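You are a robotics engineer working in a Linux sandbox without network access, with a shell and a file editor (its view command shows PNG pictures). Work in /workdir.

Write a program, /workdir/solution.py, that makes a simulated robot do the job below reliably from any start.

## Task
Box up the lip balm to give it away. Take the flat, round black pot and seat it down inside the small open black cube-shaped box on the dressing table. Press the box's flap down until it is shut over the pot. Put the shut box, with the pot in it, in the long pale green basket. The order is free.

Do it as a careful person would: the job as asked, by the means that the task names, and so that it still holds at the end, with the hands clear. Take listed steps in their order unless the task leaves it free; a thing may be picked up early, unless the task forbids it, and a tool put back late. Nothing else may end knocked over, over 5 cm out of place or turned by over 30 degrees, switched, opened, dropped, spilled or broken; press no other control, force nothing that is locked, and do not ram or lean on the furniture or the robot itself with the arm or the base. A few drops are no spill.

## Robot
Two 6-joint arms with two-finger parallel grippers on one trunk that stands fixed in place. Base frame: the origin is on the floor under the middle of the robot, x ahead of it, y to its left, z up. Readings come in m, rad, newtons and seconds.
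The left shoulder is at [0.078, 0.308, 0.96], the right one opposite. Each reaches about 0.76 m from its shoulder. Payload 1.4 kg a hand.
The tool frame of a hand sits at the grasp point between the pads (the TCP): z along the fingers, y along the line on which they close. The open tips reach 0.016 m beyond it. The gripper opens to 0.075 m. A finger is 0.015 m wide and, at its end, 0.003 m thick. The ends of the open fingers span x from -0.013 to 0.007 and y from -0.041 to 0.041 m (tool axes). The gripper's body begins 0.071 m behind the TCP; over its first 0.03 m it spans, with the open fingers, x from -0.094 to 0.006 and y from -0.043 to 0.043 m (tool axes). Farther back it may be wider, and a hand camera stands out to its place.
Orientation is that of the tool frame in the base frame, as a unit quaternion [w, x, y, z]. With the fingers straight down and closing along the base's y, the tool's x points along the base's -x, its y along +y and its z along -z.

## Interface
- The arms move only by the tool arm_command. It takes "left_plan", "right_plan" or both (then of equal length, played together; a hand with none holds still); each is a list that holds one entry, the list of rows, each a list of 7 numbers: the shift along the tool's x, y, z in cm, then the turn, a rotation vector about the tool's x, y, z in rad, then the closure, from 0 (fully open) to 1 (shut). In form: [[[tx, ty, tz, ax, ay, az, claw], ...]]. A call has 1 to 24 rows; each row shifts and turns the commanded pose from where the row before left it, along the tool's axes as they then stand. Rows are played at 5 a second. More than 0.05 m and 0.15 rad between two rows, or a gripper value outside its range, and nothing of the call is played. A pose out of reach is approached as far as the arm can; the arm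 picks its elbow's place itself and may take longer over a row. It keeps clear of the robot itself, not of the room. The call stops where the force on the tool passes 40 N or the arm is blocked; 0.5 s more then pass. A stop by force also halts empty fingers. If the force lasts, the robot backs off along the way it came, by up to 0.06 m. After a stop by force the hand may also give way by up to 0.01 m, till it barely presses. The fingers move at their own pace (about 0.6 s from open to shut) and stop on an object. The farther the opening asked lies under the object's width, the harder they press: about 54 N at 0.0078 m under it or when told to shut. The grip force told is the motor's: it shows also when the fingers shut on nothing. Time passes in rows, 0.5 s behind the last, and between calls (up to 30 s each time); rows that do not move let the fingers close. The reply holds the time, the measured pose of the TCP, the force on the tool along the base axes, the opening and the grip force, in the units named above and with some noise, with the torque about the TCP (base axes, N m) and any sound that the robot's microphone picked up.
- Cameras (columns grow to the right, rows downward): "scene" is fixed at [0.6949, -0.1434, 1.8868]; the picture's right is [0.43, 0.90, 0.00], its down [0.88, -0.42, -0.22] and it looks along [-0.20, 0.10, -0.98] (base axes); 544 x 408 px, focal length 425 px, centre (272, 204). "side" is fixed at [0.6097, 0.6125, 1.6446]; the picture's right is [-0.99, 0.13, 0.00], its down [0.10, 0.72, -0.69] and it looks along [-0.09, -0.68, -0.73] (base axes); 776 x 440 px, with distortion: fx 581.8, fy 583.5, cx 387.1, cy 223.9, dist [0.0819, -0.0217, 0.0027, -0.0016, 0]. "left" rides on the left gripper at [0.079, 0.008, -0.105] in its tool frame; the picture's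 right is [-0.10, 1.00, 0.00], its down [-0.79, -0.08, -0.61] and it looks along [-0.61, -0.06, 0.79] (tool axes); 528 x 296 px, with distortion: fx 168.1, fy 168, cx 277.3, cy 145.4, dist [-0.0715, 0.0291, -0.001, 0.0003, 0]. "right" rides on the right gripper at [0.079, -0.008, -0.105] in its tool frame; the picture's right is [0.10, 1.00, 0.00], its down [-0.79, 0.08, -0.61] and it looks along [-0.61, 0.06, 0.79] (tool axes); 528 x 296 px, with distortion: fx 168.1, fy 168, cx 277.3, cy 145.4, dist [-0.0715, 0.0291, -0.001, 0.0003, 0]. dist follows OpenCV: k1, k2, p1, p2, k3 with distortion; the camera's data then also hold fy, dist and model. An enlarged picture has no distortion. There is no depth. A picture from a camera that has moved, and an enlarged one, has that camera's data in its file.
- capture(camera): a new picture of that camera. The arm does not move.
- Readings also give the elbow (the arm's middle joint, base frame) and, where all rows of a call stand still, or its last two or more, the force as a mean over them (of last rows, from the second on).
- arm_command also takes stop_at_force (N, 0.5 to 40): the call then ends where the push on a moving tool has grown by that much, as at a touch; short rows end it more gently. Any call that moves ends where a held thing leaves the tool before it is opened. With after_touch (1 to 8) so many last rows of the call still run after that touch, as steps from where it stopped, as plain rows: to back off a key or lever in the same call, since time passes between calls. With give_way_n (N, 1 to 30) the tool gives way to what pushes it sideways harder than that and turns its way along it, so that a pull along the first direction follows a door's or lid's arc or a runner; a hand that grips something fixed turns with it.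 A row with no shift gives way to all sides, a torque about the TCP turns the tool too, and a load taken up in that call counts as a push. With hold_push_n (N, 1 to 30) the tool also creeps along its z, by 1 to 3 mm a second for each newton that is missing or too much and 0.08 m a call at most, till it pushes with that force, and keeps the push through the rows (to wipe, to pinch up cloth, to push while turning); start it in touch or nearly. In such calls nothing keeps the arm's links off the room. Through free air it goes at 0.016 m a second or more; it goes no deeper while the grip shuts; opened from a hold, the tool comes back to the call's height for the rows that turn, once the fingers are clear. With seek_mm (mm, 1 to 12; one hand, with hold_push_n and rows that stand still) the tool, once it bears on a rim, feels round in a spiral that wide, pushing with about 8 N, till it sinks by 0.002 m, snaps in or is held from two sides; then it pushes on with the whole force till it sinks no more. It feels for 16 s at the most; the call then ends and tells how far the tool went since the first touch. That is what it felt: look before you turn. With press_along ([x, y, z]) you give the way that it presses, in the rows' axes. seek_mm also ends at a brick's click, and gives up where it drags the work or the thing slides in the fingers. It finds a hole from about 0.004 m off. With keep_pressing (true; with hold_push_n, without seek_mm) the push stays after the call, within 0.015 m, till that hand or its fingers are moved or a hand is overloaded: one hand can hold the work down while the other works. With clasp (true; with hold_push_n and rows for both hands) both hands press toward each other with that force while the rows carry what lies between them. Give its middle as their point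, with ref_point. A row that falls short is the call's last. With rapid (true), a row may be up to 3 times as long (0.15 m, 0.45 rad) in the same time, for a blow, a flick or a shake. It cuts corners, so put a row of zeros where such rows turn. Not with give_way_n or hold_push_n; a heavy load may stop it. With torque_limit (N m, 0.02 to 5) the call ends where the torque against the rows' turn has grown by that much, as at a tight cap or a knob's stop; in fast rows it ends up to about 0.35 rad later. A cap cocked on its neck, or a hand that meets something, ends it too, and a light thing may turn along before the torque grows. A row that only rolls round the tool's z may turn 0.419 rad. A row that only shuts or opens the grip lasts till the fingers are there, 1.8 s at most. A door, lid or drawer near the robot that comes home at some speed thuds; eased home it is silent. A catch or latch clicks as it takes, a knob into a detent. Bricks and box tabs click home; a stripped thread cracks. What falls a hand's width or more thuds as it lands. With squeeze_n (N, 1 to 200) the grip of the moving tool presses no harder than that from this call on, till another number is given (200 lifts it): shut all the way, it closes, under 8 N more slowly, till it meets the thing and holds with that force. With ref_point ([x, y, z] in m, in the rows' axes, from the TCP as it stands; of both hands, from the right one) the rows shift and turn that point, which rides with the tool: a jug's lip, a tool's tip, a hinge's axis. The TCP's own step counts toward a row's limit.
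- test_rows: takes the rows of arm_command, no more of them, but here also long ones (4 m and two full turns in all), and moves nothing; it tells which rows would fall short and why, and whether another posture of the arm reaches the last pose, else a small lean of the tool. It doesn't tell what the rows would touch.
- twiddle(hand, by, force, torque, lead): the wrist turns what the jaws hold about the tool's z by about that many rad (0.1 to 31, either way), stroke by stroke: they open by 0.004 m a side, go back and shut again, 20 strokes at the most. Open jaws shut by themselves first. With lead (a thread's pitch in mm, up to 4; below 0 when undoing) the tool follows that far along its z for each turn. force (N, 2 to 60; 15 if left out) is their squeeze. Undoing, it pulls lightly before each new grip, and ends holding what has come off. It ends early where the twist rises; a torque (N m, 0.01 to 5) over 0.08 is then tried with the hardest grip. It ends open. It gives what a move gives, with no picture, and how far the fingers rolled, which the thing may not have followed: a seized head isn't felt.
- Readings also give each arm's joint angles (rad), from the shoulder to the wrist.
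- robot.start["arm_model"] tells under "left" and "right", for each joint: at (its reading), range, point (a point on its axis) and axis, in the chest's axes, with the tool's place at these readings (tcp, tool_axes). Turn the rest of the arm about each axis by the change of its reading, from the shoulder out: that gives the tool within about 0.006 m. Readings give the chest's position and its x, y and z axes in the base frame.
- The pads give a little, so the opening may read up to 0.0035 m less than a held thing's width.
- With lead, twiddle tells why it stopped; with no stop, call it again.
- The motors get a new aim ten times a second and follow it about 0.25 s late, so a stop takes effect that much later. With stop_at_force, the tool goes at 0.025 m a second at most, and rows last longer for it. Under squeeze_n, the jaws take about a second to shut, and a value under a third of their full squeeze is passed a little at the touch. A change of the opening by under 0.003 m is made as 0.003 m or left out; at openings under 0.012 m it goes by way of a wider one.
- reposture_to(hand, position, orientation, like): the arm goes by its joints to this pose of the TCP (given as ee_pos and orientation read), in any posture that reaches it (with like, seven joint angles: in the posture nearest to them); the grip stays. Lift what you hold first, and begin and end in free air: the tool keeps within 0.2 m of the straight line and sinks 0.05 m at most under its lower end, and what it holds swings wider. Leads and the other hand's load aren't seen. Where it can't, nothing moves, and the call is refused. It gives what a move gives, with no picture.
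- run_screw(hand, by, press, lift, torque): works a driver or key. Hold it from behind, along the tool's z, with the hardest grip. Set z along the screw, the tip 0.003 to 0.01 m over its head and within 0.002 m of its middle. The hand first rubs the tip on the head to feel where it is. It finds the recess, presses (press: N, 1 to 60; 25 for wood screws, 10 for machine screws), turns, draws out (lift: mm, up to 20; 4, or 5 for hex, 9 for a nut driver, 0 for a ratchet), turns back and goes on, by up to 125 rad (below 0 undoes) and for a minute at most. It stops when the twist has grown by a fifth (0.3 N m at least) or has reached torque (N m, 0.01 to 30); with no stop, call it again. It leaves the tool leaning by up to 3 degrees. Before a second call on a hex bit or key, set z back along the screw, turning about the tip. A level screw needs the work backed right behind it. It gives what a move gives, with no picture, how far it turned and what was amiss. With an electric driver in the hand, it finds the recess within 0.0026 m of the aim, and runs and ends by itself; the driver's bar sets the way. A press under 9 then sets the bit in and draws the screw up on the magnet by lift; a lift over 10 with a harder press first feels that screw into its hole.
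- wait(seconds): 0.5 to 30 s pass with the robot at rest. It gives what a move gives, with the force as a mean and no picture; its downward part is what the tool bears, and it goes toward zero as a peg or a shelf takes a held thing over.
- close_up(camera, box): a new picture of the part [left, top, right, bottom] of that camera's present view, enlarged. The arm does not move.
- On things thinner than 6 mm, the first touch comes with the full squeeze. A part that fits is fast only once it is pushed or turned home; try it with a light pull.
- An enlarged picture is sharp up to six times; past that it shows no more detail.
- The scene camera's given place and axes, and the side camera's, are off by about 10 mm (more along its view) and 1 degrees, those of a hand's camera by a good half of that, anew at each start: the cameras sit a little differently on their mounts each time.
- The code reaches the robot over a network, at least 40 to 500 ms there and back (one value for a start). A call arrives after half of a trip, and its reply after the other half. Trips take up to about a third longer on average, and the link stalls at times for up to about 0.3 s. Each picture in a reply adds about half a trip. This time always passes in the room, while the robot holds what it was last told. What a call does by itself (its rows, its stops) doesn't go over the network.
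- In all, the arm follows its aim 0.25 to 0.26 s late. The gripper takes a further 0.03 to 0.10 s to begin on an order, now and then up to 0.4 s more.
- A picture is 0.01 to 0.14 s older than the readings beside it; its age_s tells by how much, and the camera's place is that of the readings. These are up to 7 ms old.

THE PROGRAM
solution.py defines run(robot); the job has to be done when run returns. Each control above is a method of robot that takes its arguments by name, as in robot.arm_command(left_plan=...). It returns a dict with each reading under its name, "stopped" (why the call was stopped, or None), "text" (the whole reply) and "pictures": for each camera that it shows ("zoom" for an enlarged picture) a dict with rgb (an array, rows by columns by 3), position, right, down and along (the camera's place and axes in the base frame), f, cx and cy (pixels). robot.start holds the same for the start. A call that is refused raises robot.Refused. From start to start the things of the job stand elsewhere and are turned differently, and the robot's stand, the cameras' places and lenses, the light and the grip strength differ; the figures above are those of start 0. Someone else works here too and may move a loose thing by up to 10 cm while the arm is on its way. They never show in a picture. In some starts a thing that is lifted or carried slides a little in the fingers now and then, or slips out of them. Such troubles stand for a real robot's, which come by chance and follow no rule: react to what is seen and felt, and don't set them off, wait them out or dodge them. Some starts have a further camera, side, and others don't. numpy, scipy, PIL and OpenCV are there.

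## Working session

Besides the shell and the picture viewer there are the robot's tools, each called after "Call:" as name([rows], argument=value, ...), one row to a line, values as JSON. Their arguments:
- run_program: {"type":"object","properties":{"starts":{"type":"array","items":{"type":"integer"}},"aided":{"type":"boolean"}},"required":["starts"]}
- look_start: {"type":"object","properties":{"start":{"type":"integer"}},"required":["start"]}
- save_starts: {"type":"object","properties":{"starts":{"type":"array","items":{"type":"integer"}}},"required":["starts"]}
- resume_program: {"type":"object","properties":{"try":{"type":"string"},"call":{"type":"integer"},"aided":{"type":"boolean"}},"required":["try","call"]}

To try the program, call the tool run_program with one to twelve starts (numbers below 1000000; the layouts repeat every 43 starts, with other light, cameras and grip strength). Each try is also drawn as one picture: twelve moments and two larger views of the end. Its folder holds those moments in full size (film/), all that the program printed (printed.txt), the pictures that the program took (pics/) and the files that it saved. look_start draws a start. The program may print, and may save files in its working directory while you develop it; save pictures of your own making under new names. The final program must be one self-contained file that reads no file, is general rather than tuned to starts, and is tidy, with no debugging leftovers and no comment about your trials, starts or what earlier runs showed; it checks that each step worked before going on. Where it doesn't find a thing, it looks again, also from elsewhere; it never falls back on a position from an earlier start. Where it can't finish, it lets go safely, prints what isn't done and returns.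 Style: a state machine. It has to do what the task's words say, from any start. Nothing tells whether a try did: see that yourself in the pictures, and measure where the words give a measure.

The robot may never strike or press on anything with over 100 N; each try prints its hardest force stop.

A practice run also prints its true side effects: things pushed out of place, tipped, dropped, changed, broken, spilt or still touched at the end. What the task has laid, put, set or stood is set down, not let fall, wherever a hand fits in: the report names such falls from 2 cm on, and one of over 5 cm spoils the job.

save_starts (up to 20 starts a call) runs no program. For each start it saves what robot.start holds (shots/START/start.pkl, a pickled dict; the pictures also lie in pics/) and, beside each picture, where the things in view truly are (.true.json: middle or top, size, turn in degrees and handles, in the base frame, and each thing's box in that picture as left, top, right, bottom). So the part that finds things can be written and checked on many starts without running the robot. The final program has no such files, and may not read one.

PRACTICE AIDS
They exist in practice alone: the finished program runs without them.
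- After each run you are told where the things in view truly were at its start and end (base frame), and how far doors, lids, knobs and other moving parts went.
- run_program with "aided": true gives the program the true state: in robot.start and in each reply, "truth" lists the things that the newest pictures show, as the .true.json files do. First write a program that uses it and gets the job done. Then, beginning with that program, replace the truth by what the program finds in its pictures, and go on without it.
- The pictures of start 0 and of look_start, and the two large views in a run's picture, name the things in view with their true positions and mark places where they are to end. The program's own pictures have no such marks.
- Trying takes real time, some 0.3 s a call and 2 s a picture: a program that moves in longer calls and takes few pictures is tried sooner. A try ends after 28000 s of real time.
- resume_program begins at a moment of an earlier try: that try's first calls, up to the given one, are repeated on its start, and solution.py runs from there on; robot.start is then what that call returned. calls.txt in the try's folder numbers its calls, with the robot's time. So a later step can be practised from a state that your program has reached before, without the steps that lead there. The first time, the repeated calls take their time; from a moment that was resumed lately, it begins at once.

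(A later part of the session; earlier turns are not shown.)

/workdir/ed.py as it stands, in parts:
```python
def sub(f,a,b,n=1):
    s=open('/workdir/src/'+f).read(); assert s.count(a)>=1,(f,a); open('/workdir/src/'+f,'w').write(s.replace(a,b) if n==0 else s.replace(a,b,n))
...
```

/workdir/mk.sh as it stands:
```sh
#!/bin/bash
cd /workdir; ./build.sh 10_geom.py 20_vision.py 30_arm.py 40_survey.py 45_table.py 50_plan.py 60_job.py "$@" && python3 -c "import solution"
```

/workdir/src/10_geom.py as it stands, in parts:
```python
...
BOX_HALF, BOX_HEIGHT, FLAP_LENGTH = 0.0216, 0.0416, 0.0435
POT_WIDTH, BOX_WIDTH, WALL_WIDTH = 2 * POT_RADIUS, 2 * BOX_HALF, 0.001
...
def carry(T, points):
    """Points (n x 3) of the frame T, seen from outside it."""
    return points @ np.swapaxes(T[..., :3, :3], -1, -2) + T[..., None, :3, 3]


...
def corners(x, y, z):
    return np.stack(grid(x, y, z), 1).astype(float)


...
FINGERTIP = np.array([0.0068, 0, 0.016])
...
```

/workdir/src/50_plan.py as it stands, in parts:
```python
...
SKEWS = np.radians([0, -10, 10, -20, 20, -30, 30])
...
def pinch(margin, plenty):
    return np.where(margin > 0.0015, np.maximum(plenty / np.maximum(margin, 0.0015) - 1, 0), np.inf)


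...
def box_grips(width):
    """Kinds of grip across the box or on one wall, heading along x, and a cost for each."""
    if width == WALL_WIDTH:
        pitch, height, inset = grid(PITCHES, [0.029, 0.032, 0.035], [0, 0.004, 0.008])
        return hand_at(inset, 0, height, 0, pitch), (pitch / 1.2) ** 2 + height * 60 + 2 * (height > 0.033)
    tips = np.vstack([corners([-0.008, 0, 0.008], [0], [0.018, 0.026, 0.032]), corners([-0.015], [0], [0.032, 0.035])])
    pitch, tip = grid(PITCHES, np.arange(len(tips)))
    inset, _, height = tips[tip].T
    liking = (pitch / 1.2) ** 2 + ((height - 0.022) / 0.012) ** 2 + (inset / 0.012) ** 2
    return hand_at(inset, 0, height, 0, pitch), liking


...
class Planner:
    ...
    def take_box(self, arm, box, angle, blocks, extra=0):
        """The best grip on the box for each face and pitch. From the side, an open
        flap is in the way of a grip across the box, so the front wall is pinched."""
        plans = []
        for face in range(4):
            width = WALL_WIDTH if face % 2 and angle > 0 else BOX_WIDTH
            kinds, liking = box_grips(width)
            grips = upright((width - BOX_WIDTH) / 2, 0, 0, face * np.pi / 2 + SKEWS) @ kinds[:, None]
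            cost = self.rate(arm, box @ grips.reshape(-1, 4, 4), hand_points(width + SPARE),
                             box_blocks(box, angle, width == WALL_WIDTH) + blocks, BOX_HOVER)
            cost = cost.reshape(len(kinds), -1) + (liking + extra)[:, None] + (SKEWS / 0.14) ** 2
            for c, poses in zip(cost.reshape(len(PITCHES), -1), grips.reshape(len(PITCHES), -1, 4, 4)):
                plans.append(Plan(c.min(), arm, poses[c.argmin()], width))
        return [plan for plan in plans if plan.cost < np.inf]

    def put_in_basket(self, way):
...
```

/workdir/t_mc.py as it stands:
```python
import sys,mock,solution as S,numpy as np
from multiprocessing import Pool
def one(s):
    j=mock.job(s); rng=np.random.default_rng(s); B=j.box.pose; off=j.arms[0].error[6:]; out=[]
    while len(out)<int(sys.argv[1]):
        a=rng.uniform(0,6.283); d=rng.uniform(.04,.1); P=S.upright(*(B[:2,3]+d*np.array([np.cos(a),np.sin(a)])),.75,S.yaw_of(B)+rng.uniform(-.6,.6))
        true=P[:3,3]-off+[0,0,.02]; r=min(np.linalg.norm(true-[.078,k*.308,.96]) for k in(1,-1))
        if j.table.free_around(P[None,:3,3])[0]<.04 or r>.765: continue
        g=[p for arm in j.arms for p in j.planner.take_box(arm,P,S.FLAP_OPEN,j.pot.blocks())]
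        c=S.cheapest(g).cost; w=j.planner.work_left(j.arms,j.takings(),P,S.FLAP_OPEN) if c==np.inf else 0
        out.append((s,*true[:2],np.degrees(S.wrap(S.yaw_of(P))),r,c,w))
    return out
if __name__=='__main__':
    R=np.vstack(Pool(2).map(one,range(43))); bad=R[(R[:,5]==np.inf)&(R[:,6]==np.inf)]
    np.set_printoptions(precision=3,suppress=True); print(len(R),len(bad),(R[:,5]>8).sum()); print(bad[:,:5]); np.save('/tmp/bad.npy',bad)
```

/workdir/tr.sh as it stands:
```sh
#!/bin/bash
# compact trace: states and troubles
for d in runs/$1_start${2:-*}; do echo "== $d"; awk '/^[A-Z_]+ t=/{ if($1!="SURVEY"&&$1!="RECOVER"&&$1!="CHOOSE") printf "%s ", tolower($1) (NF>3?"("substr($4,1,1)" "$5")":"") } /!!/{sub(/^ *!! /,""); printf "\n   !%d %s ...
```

```bash
cd /workdir && cp -r src src_022 && export OMP_NUM_THREADS=1 OPENBLAS_NUM_THREADS=1 && ./mk.sh && time python3 t_mc.py 10 && python3 - <<'E'
from ed import *
sub('src/50_plan.py','''            cost = cost.reshape(len(kinds), -1) + (liking + extra)[:, None] + (SKEWS / 0.14) ** 2
''','''            cost = cost.reshape(len(kinds), -1) + (liking + extra)[:, None] + (SKEWS / 0.14) ** 2
            if width == BOX_WIDTH:
                # Fingers that end short of the corner they meet would squeeze the box away.
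                cost[(kinds @ np.r_[FINGERTIP, 1])[:, :1] < 0.0035 - BOX_HALF * (np.cos(SKEWS) - abs(np.sin(SKEWS)))] = np.inf
''')
sub('src/50_plan.py','corners([-0.008, 0, 0.008], [0], [0.018, 0.026, 0.032])','corners([-0.008, -0.004, 0, 0.008], [0], [0.018, 0.026, 0.032])')
E
./mk.sh && time python3 t_mc.py 10
```

```text
430 1 16
[[ 19.      0.758  -0.036 112.636   0.756]]
430 1 16
[[ 19.      0.758  -0.036 112.636   0.756]]
real	0m56.435s
user	1m34.781s
sys	0m9.894s
Traceback (most recent call last):
  File "<stdin>", line 2, in <module>
  File "/workdir/ed.py", line 2, in sub
    s=open('/workdir/src/'+f).read(); assert s.count(a)>=1,(f,a); open('/workdir/src/'+f,'w').write(s.replace(a,b) if n==0 else s.replace(a,b,n))
      ~~~~^^^^^^^^^^^^^^^^^^^
FileNotFoundError: [Errno 2] No such file or directory: '/workdir/src/src/50_plan.py'

real	0m55.773s
user	1m33.200s
sys	0m10.103s
```

```bash
cd /workdir && export OMP_NUM_THREADS=1 OPENBLAS_NUM_THREADS=1 && python3 - <<'E'
from ed import *
sub('50_plan.py','''            cost = cost.reshape(len(kinds), -1) + (liking + extra)[:, None] + (SKEWS / 0.14) ** 2
''','''            cost = cost.reshape(len(kinds), -1) + (liking + extra)[:, None] + (SKEWS / 0.14) ** 2
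            if width == BOX_WIDTH:
                # Fingers that end short of the corner they meet would squeeze the box away.
                corner = BOX_HALF * (abs(np.sin(SKEWS)) - np.cos(SKEWS))
                cost[carry(kinds, FINGERTIP[None])[..., 0] < corner + 0.0035] = np.inf
''')
sub('50_plan.py','corners([-0.008, 0, 0.008], [0], [0.018, 0.026, 0.032])','corners([-0.008, -0.004, 0, 0.008], [0], [0.018, 0.026, 0.032])')
E
./mk.sh && time python3 t_mc.py 10
```

```text
430 8 18
[[   0.       0.792   -0.155  -16.189    0.754]
 [   0.       0.791   -0.13    28.345    0.759]
 [  18.       0.791   -0.127   -4.627    0.759]
 [  19.       0.758   -0.036  112.636    0.756]
 [  19.       0.747    0.058  114.229    0.74 ]
 [  27.       0.781   -0.106  169.573    0.756]
 [  28.       0.769   -0.099   37.52     0.747]
 [  33.       0.748   -0.022 -119.969    0.753]]
real	0m57.583s
user	1m35.500s
sys	0m11.475s
```

```bash
cd /workdir && export OMP_NUM_THREADS=1 OPENBLAS_NUM_THREADS=1 && python3 - <<'E'
from ed import *
sub('50_plan.py','''                cost[carry(kinds, FINGERTIP[None])[..., 0] < corner + 0.0035] = np.inf
''','''                cost += 5 * pinch(carry(kinds, FINGERTIP[None])[..., 0] - corner, 0.006)
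''')
sub('50_plan.py','corners([-0.015], [0], [0.032, 0.035])','corners([-0.015, -0.012], [0], [0.032, 0.035])')
E
./mk.sh && time python3 t_mc.py 10
```

```text
430 4 18
[[  19.       0.758   -0.036  112.636    0.756]
 [  19.       0.747    0.058  114.229    0.74 ]
 [  28.       0.769   -0.099   37.52     0.747]
 [  33.       0.748   -0.022 -119.969    0.753]]
real	1m5.541s
user	1m50.346s
sys	0m12.623s
```

```bash
cd /workdir && ./mk.sh x_log.py
```

```text
(no output)
```

Call:
run_program(starts=[38,40,83,94,116,127,138,149,160,171,182,193], aided=true)

```text
start 38: the program ran to its end; ended at 387 s after 162 calls; force stops 0; side effects: none; picture: runs/023_start38/film.png
truly, at the start (base frame, m): lip balm pot middle [0.63, 0.15, 0.764], turned -90.0 degrees; lip balm box middle [0.549, -0.182, 0.77], turned 118.0 degrees; lip balm box flap middle [0.526, -0.194, 0.813], turned to 105.0 degrees (shut 0.0, open 170.0); give away basket top [0.755, -0.34, 0.752], turned 44.0 degrees
truly, at the end (base frame, m): lip balm pot middle [0.704, -0.396, 0.766], turned 125.0 degrees; lip balm box middle [0.705, -0.396, 0.773], turned 138.0 degrees; lip balm box flap middle [0.705, -0.396, 0.794], turned to -0.0 degrees (shut 0.0, open 170.0); give away basket top [0.757, -0.34, 0.752], turned 45.0 degrees; slim liquid lipstick wand cap middle [0.242, 0.746, 0.651], turned 17.0 degrees; slim liquid lipstick wand cap middle [0.26, 0.744, 0.652], turned -9.0 degrees; slim liquid lipstick wand cap middle [0.21, 0.75, 0.652], turned 0.0 degrees; slim liquid lipstick wand cap middle [0.25, 0.757, 0.652], turned -47.0 degrees; slim liquid lipstick wand cap middle [0.17, 0.753, 0.652], turned -32.0 degrees; slim liquid lipstick wand cap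 middle [0.22, 0.762, 0.652], turned 35.0 degrees; slim liquid lipstick wand cap middle [0.236, 0.768, 0.652], turned -83.0 degrees; lip palette box middle [0.291, 0.719, 0.64], turned 123.0 degrees; short liquid lipstick wand cap middle [0.185, 0.754, 0.64], turned 19.0 degrees; slim liquid lipstick wand cap middle [0.26, 0.78, 0.652], turned -41.0 degrees; slim liquid lipstick wand cap middle [0.243, 0.781, 0.652], turned 32.0 degrees; slim liquid lipstick wand cap middle [0.294, 0.779, 0.65], turned 50.0 degrees
truly, parts that move: lip balm box flap turns from 0 (shut) to 170 (open) degrees: 105 at the start, -0 to 105.1 on the way, -0 at the end; right unit top drawer slides from 0 (shut) to 400 (open) mm: 0 at the start, 0 to 0 on the way, 0 at the end; cooler door turns from 0 (shut) to 115 (open) degrees: 0 at the start, 0 to 0 on the way, 0 at the end; parcel scale tare button slides from 0 (shut) to 2 (open) mm: -0 at the start, -0 to -0 on the way, -0 at the end; right unit second drawer slides from 0 (shut) to 400 (open) mm: 0 at the start, 0 to 0 on the way, 0 at the end
setbacks 2 moves 1 delivered True calls 162

start 40: the program ran to its end; ended at 299 s after 132 calls; force stops 0; side effects: none; picture: runs/023_start40/film.png
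truly, at the start (base frame, m): lip balm pot middle [0.63, 0.15, 0.764], turned -90.0 degrees; lip balm box middle [0.582, -0.12, 0.77], turned 39.0 degrees; lip balm box flap middle [0.565, -0.1, 0.813], turned to 105.0 degrees (shut 0.0, open 170.0); give away basket top [0.731, -0.191, 0.752], turned -94.0 degrees
truly, at the end (base frame, m): lip balm pot middle [0.73, -0.242, 0.766], turned -151.0 degrees; lip balm box middle [0.73, -0.241, 0.773], turned 179.0 degrees; lip balm box flap middle [0.73, -0.241, 0.794], turned to -0.0 degrees (shut 0.0, open 170.0); give away basket top [0.732, -0.191, 0.752], turned -93.0 degrees; slim liquid lipstick wand cap middle [0.242, 0.746, 0.651], turned 17.0 degrees; slim liquid lipstick wand cap middle [0.26, 0.744, 0.652], turned -9.0 degrees; slim liquid lipstick wand cap middle [0.21, 0.75, 0.652], turned 0.0 degrees; slim liquid lipstick wand cap middle [0.25, 0.757, 0.652], turned -47.0 degrees; slim liquid lipstick wand cap middle [0.17, 0.753, 0.652], turned -32.0 degrees; slim liquid lipstick wand cap middle [0.22, 0.762, 0.652], turned 35.0 degrees; slim liquid lipstick wand cap middle [0.236, 0.768, 0.652], turned -83.0 degrees; lip palette box middle [0.291, 0.719, 0.64], turned 123.0 degrees; short liquid lipstick wand cap middle [0.185, 0.754, 0.64], turned 19.0 degrees; slim liquid lipstick wand cap middle [0.26, 0.78, 0.652], turned -41.0 degrees; slim liquid lipstick wand cap middle [0.243, 0.781, 0.652], turned 32.0 degrees; slim liquid lipstick wand cap middle [0.294, 0.779, 0.65], turned 50.0 degrees
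truly, parts that move: lip balm box flap turns from 0 (shut) to 170 (open) degrees: 105 at the start, -0 to 105 on the way, -0 at the end; lipstick carton flap turns from 0 (shut) to 170 (open) degrees: -0 at the start, -0 to -0 on the way, -0 at the end; lipstick bullet slides from 0 (shut) to 16 (open) mm: -0 at the start, -0 to -0 on the way, -0 at the end; lipstick twist barrel turns from 0 (shut) to 360 (open) degrees: -0 at the start, -0 to -0 on the way, -0 at the end; lipstick carton flap turns from 0 (shut) to 170 (open) degrees: -0 at the start, -0 to -0 on the way, -0 at the end; parcel scale tare button slides from 0 (shut) to 2 (open) mm: -0 at the start, -0 to -0 on the way, -0 at the end; right unit top drawer slides from 0 (shut) to 400 (open) mm: 0 at the start, 0 to 0 on the way, 0 at the end; cooler door turns from 0 (shut) to 115 (open) degrees: 0 at the start, 0 to 0 on the way, 0 at the end
setbacks 0 moves 1 delivered True calls 132

start 83: the program ran to its end; ended at 319 s after 158 calls; force stops 0; side effects: none; picture: runs/023_start83/film.png
truly, at the start (base frame, m): lip balm pot middle [0.63, 0.15, 0.764], turned -90.0 degrees; lip balm box middle [0.582, -0.12, 0.77], turned 39.0 degrees; lip balm box flap middle [0.565, -0.1, 0.813], turned to 105.0 degrees (shut 0.0, open 170.0); give away basket top [0.731, -0.191, 0.752], turned -94.0 degrees; slim liquid lipstick wand cap middle [0.26, 0.744, 0.652], turned -9.0 degrees; slim liquid lipstick wand cap middle [0.242, 0.746, 0.651], turned 17.0 degrees; slim liquid lipstick wand cap middle [0.25, 0.757, 0.652], turned -47.0 degrees; slim liquid lipstick wand cap middle [0.21, 0.75, 0.652], turned 0.0 degrees; lip palette box middle [0.291, 0.719, 0.64],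 turned 123.0 degrees
truly, at the end (base frame, m): lip balm pot middle [0.728, -0.269, 0.766], turned -149.0 degrees; lip balm box middle [0.727, -0.268, 0.773], turned 177.0 degrees; lip balm box flap middle [0.727, -0.268, 0.794], turned to 0.0 degrees (shut 0.0, open 170.0); give away basket top [0.733, -0.191, 0.752], turned -93.0 degrees; slim liquid lipstick wand cap middle [0.242, 0.746, 0.651], turned 17.0 degrees; slim liquid lipstick wand cap middle [0.26, 0.744, 0.652], turned -9.0 degrees; slim liquid lipstick wand cap middle [0.21, 0.75, 0.652], turned 0.0 degrees; slim liquid lipstick wand cap middle [0.25, 0.757, 0.652], turned -47.0 degrees; slim liquid lipstick wand cap middle [0.17, 0.753, 0.652], turned -32.0 degrees; slim liquid lipstick wand cap middle [0.22, 0.762, 0.652], turned 35.0 degrees; slim liquid lipstick wand cap middle [0.236, 0.768, 0.652], turned -83.0 degrees; lip palette box middle [0.291, 0.719, 0.64], turned 123.0 degrees; short liquid lipstick wand cap middle [0.185, 0.754, 0.64], turned 19.0 degrees; slim liquid lipstick wand cap middle [0.26, 0.78, 0.652], turned -41.0 degrees; slim liquid lipstick wand cap middle [0.243, 0.781, 0.652], turned 32.0 degrees; slim liquid lipstick wand cap middle [0.294, 0.779, 0.65], turned 50.0 degrees
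truly, parts that move: lip balm box flap turns from 0 (shut) to 170 (open) degrees: 105 at the start, -0 to 105 on the way, 0 at the end; lipstick carton flap turns from 0 (shut) to 170 (open) degrees: -0 at the start, -0 to -0 on the way, -0 at the end; lipstick carton flap turns from 0 (shut) to 170 (open) degrees: -0 at the start, -0 to -0 on the way, -0 at the end; lipstick carton flap turns from 0 (shut) to 170 (open) degrees: -0 at the start, -0 to -0 on the way, -0 at the end; parcel scale tare button slides from 0 (shut) to 2 (open) mm: -0 at the start, -0 to -0 on the way, -0 at the end; right unit top drawer slides from 0 (shut) to 400 (open) mm: 0 at the start, 0 to 0 on the way, 0 at the end; cooler door turns from 0 (shut) to 115 (open) degrees: 0 at the start, 0 to 0 on the way, 0 at the end; right unit second drawer slides from 0 (shut) to 400 (open) mm: 0 at the start, 0 to 0 on the way, 0 at the end
setbacks 1 moves 1 delivered True calls 158

start 94: the program ran to its end; ended at 351 s after 159 calls; force stops 0; side effects: none; picture: runs/023_start94/film.png
truly, at the start (base frame, m): lip balm pot middle [0.63, 0.25, 0.764], turned -90.0 degrees; lip balm box middle [0.648, -0.042, 0.77], turned 31.0 degrees; lip balm box flap middle [0.634, -0.02, 0.813], turned to 105.0 degrees (shut 0.0, open 170.0); give away basket top [0.589, -0.322, 0.752], turned 85.0 degrees; give away basket middle [0.589, -0.322, 0.778], turned 85.0 degrees
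truly, at the end (base frame, m): lip balm pot middle [0.587, -0.346, 0.766], turned 177.0 degrees; lip balm box middle [0.587, -0.347, 0.773], turned 175.0 degrees; lip balm box flap middle [0.587, -0.347, 0.794], turned to -0.0 degrees (shut 0.0, open 170.0); give away basket top [0.59, -0.322, 0.752], turned 86.0 degrees; balm pot lid middle [0.587, -0.346, 0.776], turned 177.0 degrees; give away basket middle [0.59, -0.322, 0.778], turned 86.0 degrees
truly, parts that move: lip balm box flap turns from 0 (shut) to 170 (open) degrees: 105 at the start, -0 to 105 on the way, -0 at the end; parcel scale tare button slides from 0 (shut) to 2 (open) mm: -0 at the start, -0 to -0 on the way, -0 at the end; right unit top drawer slides from 0 (shut) to 400 (open) mm: 0 at the start, 0 to 0 on the way, 0 at the end; lipstick carton flap turns from 0 (shut) to 170 (open) degrees: -0 at the start, -0 to -0 on the way, -0 at the end; lipstick twist barrel turns from 0 (shut) to 360 (open) degrees: -0 at the start, -0 to -0 on the way, -0 at the end; lipstick twist barrel turns from 0 (shut) to 360 (open) degrees: -0 at the start, -0 to -0 on the way, -0 at the end; lipstick carton flap turns from 0 (shut) to 170 (open) degrees: -0 at the start, -0 to -0 on the way, -0 at the end; lipstick carton flap turns from 0 (shut) to 170 (open) degrees: -0 at the start, -0 to -0 on the way, -0 at the end
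setbacks 0 moves 2 delivered True calls 159

start 116: the program ran to its end; ended at 281 s after 127 calls; force stops 0; side effects: none; picture: runs/023_start116/film.png
truly, at the start (base frame, m): lip balm pot middle [0.58, 0.2, 0.764], turned -90.0 degrees; lip balm box middle [0.578, -0.008, 0.77], turned 95.0 degrees; lip balm box flap middle [0.552, -0.01, 0.813], turned to 105.0 degrees (shut 0.0, open 170.0); give away basket top [0.584, -0.176, 0.752], turned 97.0 degrees; give away basket middle [0.584, -0.176, 0.778], turned 97.0 degrees
truly, at the end (base frame, m): lip balm pot middle [0.591, -0.203, 0.766], turned -151.0 degrees; lip balm box middle [0.591, -0.204, 0.773], turned -173.0 degrees; lip balm box flap middle [0.591, -0.204, 0.794], turned to 0.0 degrees (shut 0.0, open 170.0); give away basket top [0.584, -0.18, 0.752], turned 97.0 degrees; slim liquid lipstick wand cap middle [0.21, 0.794, 0.652], turned -9.0 degrees; slim liquid lipstick wand cap middle [0.192, 0.796, 0.651], turned 17.0 degrees
truly, parts that move: lip balm box flap turns from 0 (shut) to 170 (open) degrees: 105 at the start, -0 to 105 on the way, 0 at the end; lipstick carton flap turns from 0 (shut) to 170 (open) degrees: -0 at the start, -0 to -0 on the way, -0 at the end; lipstick carton flap turns from 0 (shut) to 170 (open) degrees: -0 at the start, -0 to -0 on the way, -0 at the end; lipstick bullet slides from 0 (shut) to 16 (open) mm: -0 at the start, -0 to -0 on the way, -0 at the end; parcel scale tare button slides from 0 (shut) to 2 (open) mm: -0 at the start, -0 to -0 on the way, -0 at the end; lipstick carton flap turns from 0 (shut) to 170 (open) degrees: -0 at the start, -0 to -0 on the way, -0 at the end; right unit top drawer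 slides from 0 (shut) to 400 (open) mm: 0 at the start, 0 to 0 on the way, 0 at the end; cooler door turns from 0 (shut) to 115 (open) degrees: 0 at the start, 0 to 0 on the way, 0 at the end
setbacks 0 moves 1 delivered True calls 127

start 127: the program ran to its end; ended at 276 s after 132 calls; force stops 0; side effects: none; picture: runs/023_start127/film.png
truly, at the start (base frame, m): lip balm pot middle [0.63, 0.25, 0.764], turned -90.0 degrees; lip balm box middle [0.609, 0.004, 0.77], turned 128.0 degrees; lip balm box flap middle [0.588, -0.012, 0.813], turned to 105.0 degrees (shut 0.0, open 170.0); give away basket top [0.643, -0.275, 0.752], turned 120.0 degrees
truly, at the end (base frame, m): lip balm pot middle [0.604, -0.21, 0.766], turned -133.0 degrees; lip balm box middle [0.604, -0.212, 0.773], turned -142.0 degrees; lip balm box flap middle [0.604, -0.212, 0.794], turned to 0.0 degrees (shut 0.0, open 170.0); give away basket top [0.644, -0.275, 0.752], turned 120.0 degrees
truly, parts that move: lip balm box flap turns from 0 (shut) to 170 (open) degrees: 105 at the start, -0 to 105.1 on the way, 0 at the end; lipstick carton flap turns from 0 (shut) to 170 (open) degrees: -0 at the start, -0 to -0 on the way, -0 at the end; lipstick carton flap turns from 0 (shut) to 170 (open) degrees: -0 at the start, -0 to -0 on the way, -0 at the end; lipstick carton flap turns from 0 (shut) to 170 (open) degrees: -0 at the start, -0 to -0 on the way, -0 at the end; parcel scale tare button slides from 0 (shut) to 2 (open) mm: -0 at the start, -0 to -0 on the way, -0 at the end; right unit top drawer slides from 0 (shut) to 400 (open) mm: 0 at the start, 0 to 0 on the way, 0 at the end; cooler door turns from 0 (shut) to 115 (open) degrees: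 0 at the start, 0 to 0 on the way, 0 at the end; right unit second drawer slides from 0 (shut) to 400 (open) mm: 0 at the start, 0 to 0 on the way, 0 at the end
setbacks 0 moves 1 delivered True calls 132

start 138: the program ran to its end; ended at 321 s after 160 calls; force stops 0; side effects: none; picture: runs/023_start138/film.png
truly, at the start (base frame, m): lip balm pot middle [0.63, 0.2, 0.764], turned -90.0 degrees; lip balm box middle [0.666, -0.059, 0.77], turned -98.0 degrees; lip balm box flap middle [0.692, -0.063, 0.813], turned to 105.0 degrees (shut 0.0, open 170.0); give away basket top [0.665, -0.327, 0.752], turned 148.0 degrees; give away basket middle [0.665, -0.327, 0.778], turned 148.0 degrees
truly, at the end (base frame, m): lip balm pot middle [0.603, -0.285, 0.766], turned -113.0 degrees; lip balm box middle [0.604, -0.285, 0.773], turned -123.0 degrees; lip balm box flap middle [0.604, -0.285, 0.794], turned to -0.0 degrees (shut 0.0, open 170.0); give away basket top [0.668, -0.328, 0.752], turned 147.0 degrees; slim liquid lipstick wand cap middle [0.26, 0.794, 0.652], turned -9.0 degrees; slim liquid lipstick wand cap middle [0.242, 0.796, 0.651], turned 17.0 degrees
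truly, parts that move: lip balm box flap turns from 0 (shut) to 170 (open) degrees: 105 at the start, -0 to 105 on the way, -0 at the end; parcel scale tare button slides from 0 (shut) to 2 (open) mm: -0 at the start, -0 to -0 on the way, -0 at the end; lipstick carton flap turns from 0 (shut) to 170 (open) degrees: -0 at the start, -0 to -0 on the way, -0 at the end; lipstick carton flap turns from 0 (shut) to 170 (open) degrees: -0 at the start, -0 to -0 on the way, -0 at the end; lipstick bullet slides from 0 (shut) to 16 (open) mm: -0 at the start, -0 to -0 on the way, -0 at the end; lipstick twist barrel turns from 0 (shut) to 360 (open) degrees: -0 at the start, -0 to -0 on the way, -0 at the end; lipstick carton flap turns from 0 (shut) to 170 (open) degrees: -0 at the start, -0 to -0 on the way, -0 at the end; right unit top drawer slides from 0 (shut) to 400 (open) mm: 0 at the start, 0 to 0 on the way, 0 at the end
setbacks 0 moves 1 delivered True calls 160

start 149: the program ran to its end; ended at 485 s after 229 calls; force stops 0; side effects: none; picture: runs/023_start149/film.png
truly, at the start (base frame, m): lip balm pot middle [0.58, 0.25, 0.764], turned -90.0 degrees; lip balm box middle [0.666, 0.024, 0.77], turned -153.0 degrees; lip balm box flap middle [0.678, 0.0, 0.813], turned to 105.0 degrees (shut 0.0, open 170.0); give away basket top [0.673, -0.106, 0.752], turned 178.0 degrees; give away basket middle [0.673, -0.106, 0.778], turned 178.0 degrees
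truly, at the end (base frame, m): lip balm pot middle [0.602, -0.105, 0.766], turned -96.0 degrees; lip balm box middle [0.602, -0.106, 0.773], turned -102.0 degrees; lip balm box flap middle [0.602, -0.106, 0.794], turned to -0.0 degrees (shut 0.0, open 170.0); give away basket top [0.673, -0.106, 0.752], turned 178.0 degrees
truly, parts that move: lip balm box flap turns from 0 (shut) to 170 (open) degrees: 105 at the start, -0 to 105 on the way, -0 at the end; lipstick carton flap turns from 0 (shut) to 170 (open) degrees: -0 at the start, -0 to -0 on the way, -0 at the end; lipstick carton flap turns from 0 (shut) to 170 (open) degrees: -0 at the start, -0 to -0 on the way, -0 at the end; lipstick bullet slides from 0 (shut) to 16 (open) mm: -0 at the start, -0 to -0 on the way, -0 at the end; lipstick twist barrel turns from 0 (shut) to 360 (open) degrees: -0 at the start, -0 to -0 on the way, -0 at the end; parcel scale tare button slides from 0 (shut) to 2 (open) mm: -0 at the start, -0 to -0 on the way, -0 at the end; lipstick carton flap turns from 0 (shut) to 170 (open) degrees: -0 at the start, -0 to -0 on the way, -0 at the end; right unit top drawer slides from 0 (shut) to 400 (open) mm: 0 at the start, 0 to 0 on the way, 0 at the end
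setbacks 3 moves 1 delivered True calls 229

start 160: the program ran to its end; ended at 644 s after 273 calls; force stops 0; side effects: none; picture: runs/023_start160/film.png
truly, at the start (base frame, m): lip balm pot middle [0.63, 0.2, 0.764], turned -90.0 degrees; lip balm box middle [0.6, 0.003, 0.77], turned 38.0 degrees; lip balm box flap middle [0.584, 0.023, 0.813], turned to 105.0 degrees (shut 0.0, open 170.0); give away basket top [0.736, -0.198, 0.752], turned -39.0 degrees; slim liquid lipstick wand cap middle [0.26, 0.794, 0.652], turned -9.0 degrees; slim liquid lipstick wand cap middle [0.242, 0.796, 0.651], turned 17.0 degrees
truly, at the end (base frame, m): lip balm pot middle [0.678, -0.148, 0.766], turned -120.0 degrees; lip balm box middle [0.678, -0.15, 0.773], turned 49.0 degrees; lip balm box flap middle [0.678, -0.149, 0.794], turned to -0.0 degrees (shut 0.0, open 170.0); give away basket top [0.736, -0.198, 0.752], turned -39.0 degrees; slim liquid lipstick wand cap middle [0.242, 0.796, 0.651], turned 17.0 degrees; slim liquid lipstick wand cap middle [0.26, 0.794, 0.652], turned -9.0 degrees; slim liquid lipstick wand cap middle [0.21, 0.8, 0.652], turned 0.0 degrees; slim liquid lipstick wand cap middle [0.25, 0.807, 0.652], turned -47.0 degrees
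truly, parts that move: lip balm box flap turns from 0 (shut) to 170 (open) degrees: 105 at the start, -0 to 105 on the way, -0 at the end; lipstick carton flap turns from 0 (shut) to 170 (open) degrees: -0 at the start, -0 to -0 on the way, -0 at the end; lipstick twist barrel turns from 0 (shut) to 360 (open) degrees: -0 at the start, -0 to -0 on the way, -0 at the end; lipstick carton flap turns from 0 (shut) to 170 (open) degrees: -0 at the start, -0 to -0 on the way, -0 at the end; lipstick carton flap turns from 0 (shut) to 170 (open) degrees: -0 at the start, -0 to -0 on the way, -0 at the end; lipstick twist barrel turns from 0 (shut) to 360 (open) degrees: -0 at the start, -0 to -0 on the way, -0 at the end; lipstick bullet slides from 0 (shut) to 16 (open) mm: -0 at the start, -0 to -0 on the way, -0 at the end; lipstick twist barrel turns from 0 (shut) to 360 (open) degrees: -0 at the start, -0 to -0 on the way, -0 at the end
setbacks 8 moves 0 delivered True calls 273

start 171: the program ran to its end; ended at 271 s after 125 calls; force stops 0; side effects: none; picture: runs/023_start171/film.png
truly, at the start (base frame, m): lip balm pot middle [0.63, 0.25, 0.764], turned -90.0 degrees; lip balm box middle [0.708, -0.015, 0.77], turned -91.0 degrees; lip balm box flap middle [0.734, -0.016, 0.813], turned to 105.0 degrees (shut 0.0, open 170.0); give away basket top [0.648, -0.302, 0.752], turned -71.0 degrees
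truly, at the end (base frame, m): lip balm pot middle [0.634, -0.257, 0.766], turned -159.0 degrees; lip balm box middle [0.634, -0.258, 0.773], turned -163.0 degrees; lip balm box flap middle [0.634, -0.258, 0.794], turned to -0.0 degrees (shut 0.0, open 170.0); give away basket top [0.649, -0.302, 0.752], turned -71.0 degrees
truly, parts that move: lip balm box flap turns from 0 (shut) to 170 (open) degrees: 105 at the start, -0 to 105 on the way, -0 at the end; parcel scale tare button slides from 0 (shut) to 2 (open) mm: -0 at the start, -0 to -0 on the way, -0 at the end; lipstick carton flap turns from 0 (shut) to 170 (open) degrees: -0 at the start, -0 to -0 on the way, -0 at the end; lipstick carton flap turns from 0 (shut) to 170 (open) degrees: -0 at the start, -0 to -0 on the way, -0 at the end; lipstick carton flap turns from 0 (shut) to 170 (open) degrees: -0 at the start, -0 to -0 on the way, -0 at the end; right unit top drawer slides from 0 (shut) to 400 (open) mm: 0 at the start, 0 to 0 on the way, 0 at the end; cooler door turns from 0 (shut) to 115 (open) degrees: 0 at the start, 0 to 0 on the way, 0 at the end; right unit second drawer slides from 0 (shut) to 400 (open) mm: 0 at the start, 0 to 0 on the way, 0 at the end
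setbacks 0 moves 1 delivered True calls 125

start 182: the program ran to its end; ended at 397 s after 191 calls; force stops 0; side effects: none; picture: runs/023_start182/film.png
truly, at the start (base frame, m): lip balm pot middle [0.58, 0.2, 0.764], turned -90.0 degrees; lip balm box middle [0.605, -0.037, 0.77], turned 86.0 degrees; lip balm box flap middle [0.579, -0.035, 0.813], turned to 105.0 degrees (shut 0.0, open 170.0); give away basket top [0.658, -0.215, 0.752], turned 155.0 degrees; give away basket middle [0.658, -0.215, 0.778], turned 155.0 degrees
truly, at the end (base frame, m): lip balm pot middle [0.592, -0.183, 0.766], turned -81.0 degrees; lip balm box middle [0.592, -0.182, 0.773], turned -115.0 degrees; lip balm box flap middle [0.592, -0.182, 0.794], turned to 0.0 degrees (shut 0.0, open 170.0); give away basket top [0.658, -0.215, 0.752], turned 155.0 degrees; slim liquid lipstick wand cap middle [0.21, 0.794, 0.652], turned -9.0 degrees; slim liquid lipstick wand cap middle [0.192, 0.796, 0.651], turned 17.0 degrees; slim liquid lipstick wand cap middle [0.2, 0.807, 0.652], turned -47.0 degrees; slim liquid lipstick wand cap middle [0.16, 0.8, 0.652], turned 0.0 degrees; lip palette box middle [0.241, 0.769, 0.64], turned 123.0 degrees
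truly, parts that move: lip balm box flap turns from 0 (shut) to 170 (open) degrees: 105 at the start, -0 to 114.3 on the way, 0 at the end; parcel scale tare button slides from 0 (shut) to 2 (open) mm: -0 at the start, -0 to -0 on the way, -0 at the end; lipstick carton flap turns from 0 (shut) to 170 (open) degrees: -0 at the start, -0 to -0 on the way, -0 at the end; lipstick carton flap turns from 0 (shut) to 170 (open) degrees: -0 at the start, -0 to -0 on the way, -0 at the end; lipstick bullet slides from 0 (shut) to 16 (open) mm: -0 at the start, -0 to -0 on the way, -0 at the end; lipstick twist barrel turns from 0 (shut) to 360 (open) degrees: -0 at the start, -0 to -0 on the way, -0 at the end; lipstick carton flap turns from 0 (shut) to 170 (open) degrees: -0 at the start, -0 to -0 on the way, -0 at the end; right unit top drawer slides from 0 (shut) to 400 (open) mm: 0 at the start, 0 to 0 on the way, 0 at the end
setbacks 2 moves 1 delivered True calls 191

start 193: the program ran to its end; ended at 306 s after 167 calls; force stops 0; side effects: none; picture: runs/023_start193/film.png
truly, at the start (base frame, m): lip balm pot middle [0.68, 0.2, 0.764], turned -90.0 degrees; lip balm box middle [0.637, -0.116, 0.77], turned 108.0 degrees; lip balm box flap middle [0.612, -0.124, 0.813], turned to 105.0 degrees (shut 0.0, open 170.0); give away basket top [0.798, -0.186, 0.752], turned 94.0 degrees
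truly, at the end (base frame, m): lip balm pot middle [0.802, -0.233, 0.766], turned -150.0 degrees; lip balm box middle [0.802, -0.234, 0.773], turned -178.0 degrees; lip balm box flap middle [0.802, -0.234, 0.794], turned to -0.0 degrees (shut 0.0, open 170.0); give away basket top [0.798, -0.186, 0.752], turned 94.0 degrees; slim liquid lipstick wand cap middle [0.292, 0.796, 0.651], turned 17.0 degrees; slim liquid lipstick wand cap middle [0.26, 0.8, 0.652], turned 0.0 degrees; slim liquid lipstick wand cap middle [0.31, 0.794, 0.652], turned -9.0 degrees; slim liquid lipstick wand cap middle [0.22, 0.803, 0.652], turned -32.0 degrees
truly, parts that move: lip balm box flap turns from 0 (shut) to 170 (open) degrees: 105 at the start, -0 to 105 on the way, -0 at the end; parcel scale tare button slides from 0 (shut) to 2 (open) mm: -0 at the start, -0 to -0 on the way, -0 at the end; right unit top drawer slides from 0 (shut) to 400 (open) mm: 0 at the start, 0 to 0 on the way, 0 at the end; lipstick carton flap turns from 0 (shut) to 170 (open) degrees: -0 at the start, -0 to -0 on the way, -0 at the end; lipstick carton flap turns from 0 (shut) to 170 (open) degrees: -0 at the start, -0 to -0 on the way, -0 at the end; cooler door turns from 0 (shut) to 115 (open) degrees: 0 at the start, 0 to 0 on the way, 0 at the end; right unit second drawer slides from 0 (shut) to 400 (open) mm: 0 at the start, 0 to 0 on the way, 0 at the end
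setbacks 0 moves 1 delivered True calls 167
```

```bash
cd /workdir && ./tr.sh 023
```

```text
== runs/023_start116
get_bearings move_box(r 5.9) fetch_pot(l 1.7) seat_pot shut_flap(l 0.3) deliver(r 0.2) finish Done: the pot is in the shut box, and the box is in the green basket.
== runs/023_start127
get_bearings move_box(l 7.6) fetch_pot(l 0.8) seat_pot shut_flap(r 0.3) deliver(r 0.3) finish Done: the pot is in the shut box, and the box is in the green basket.
== runs/023_start138
get_bearings move_box(l 4.9) fetch_pot(l 0.0) seat_pot shut_flap(l 0.6) deliver(r 1.3) finish Done: the pot is in the shut box, and the box is in the green basket.
== runs/023_start149
get_bearings move_box(l 3.9) fetch_pot(l 0.0) seat_pot shut_flap(l 0.2) deliver(r 1.9) 
   !142 Slipped in take: the right arm was stopped: stopped in row 5 (right hand): the held thing left the tool; the commanded pose is now
deliver(r 1.9) 
   !165 Slipped in take: the right arm was stopped: stopped in row 5 (right hand): the held thing left the tool; the commanded pose is now
deliver(r 1.7) 
   !190 Slipped in deliver: the right arm was stopped: stopped in row 5 (right hand): the held thing left the tool; the commanded pose is 
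deliver(r 1.9) finish Done: the pot is in the shut box, and the box is in the green basket.
== runs/023_start160
get_bearings fetch_pot(l 13.3) 
   !26 Trouble in fetch_pot: there is no way to bring the pot into the box
fetch_pot(l 13.5) 
   !40 Trouble in fetch_pot: there is no way to bring the pot into the box
fetch_pot(l 13.2) 
fetch_pot(l 13.0) 
fetch_pot(l 12.9) seat_pot shut_flap(r 0.4) deliver(r 2.0) 
   !153 Trouble in feel_load: the box has slid to the very fingertips
deliver(r 1.7) 
   !181 Trouble in feel_load: the box has slid to the very fingertips
deliver(r 1.5) 
deliver(r 1.8) 
deliver(r 1.6) finish Done: the pot is in the shut box, and the box is in the green basket.
== runs/023_start171
get_bearings move_box(r 5.2) fetch_pot(l 0.0) seat_pot shut_flap(l 0.4) deliver(r 0.4) finish Done: the pot is in the shut box, and the box is in the green basket.
== runs/023_start182
get_bearings move_box(r 5.4) 
   !31 Unseen in take: the right camera does not find the box
get_bearings move_box(r 7.0) fetch_pot(l 1.6) seat_pot shut_flap(r 0.5) deliver(r 0.9) 
   !151 Slipped in take: the right arm was stopped: stopped in row 5 (right hand): the held thing left the tool; the commanded pose is now
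deliver(r 0.9) finish Done: the pot is in the shut box, and the box is in the green basket.
== runs/023_start193
get_bearings search move_box(r 21.2) fetch_pot(l 5.8) seat_pot shut_flap(r 0.2) deliver(r 5.8) search finish Done: the pot is in the shut box, and the box is in the green basket.
== runs/023_start38
get_bearings move_box(r 7.5) fetch_pot(l 0.2) seat_pot 
   !59 Slipped in seat_pot: the left arm was stopped: stopped in row 7 (left hand): the held thing left the tool; the commanded pose is n
fetch_pot(l 2.4) seat_pot shut_flap(r 0.4) 
   !117 Unseen in shut_flap: the right camera does not find the box
get_bearings deliver(r 2.0) finish Done: the pot is in the shut box, and the box is in the green basket.
== runs/023_start40
get_bearings move_box(r 9.4) fetch_pot(l 1.5) seat_pot shut_flap(r 0.3) deliver(r 1.2) finish Done: the pot is in the shut box, and the box is in the green basket.
== runs/023_start83
get_bearings move_box(r 10.0) fetch_pot(l 1.6) seat_pot shut_flap(r 0.3) deliver(r 1.3) 
   !111 Trouble in feel_load: the box has slid to the very fingertips
deliver(r 1.1) finish Done: the pot is in the shut box, and the box is in the green basket.
== runs/023_start94
get_bearings move_box(r 15.0) move_box(r 3.1) fetch_pot(l 0.1) seat_pot shut_flap(r 0.5) deliver(r 0.5) finish Done: the pot is in the shut box, and the box is in the green basket.
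```

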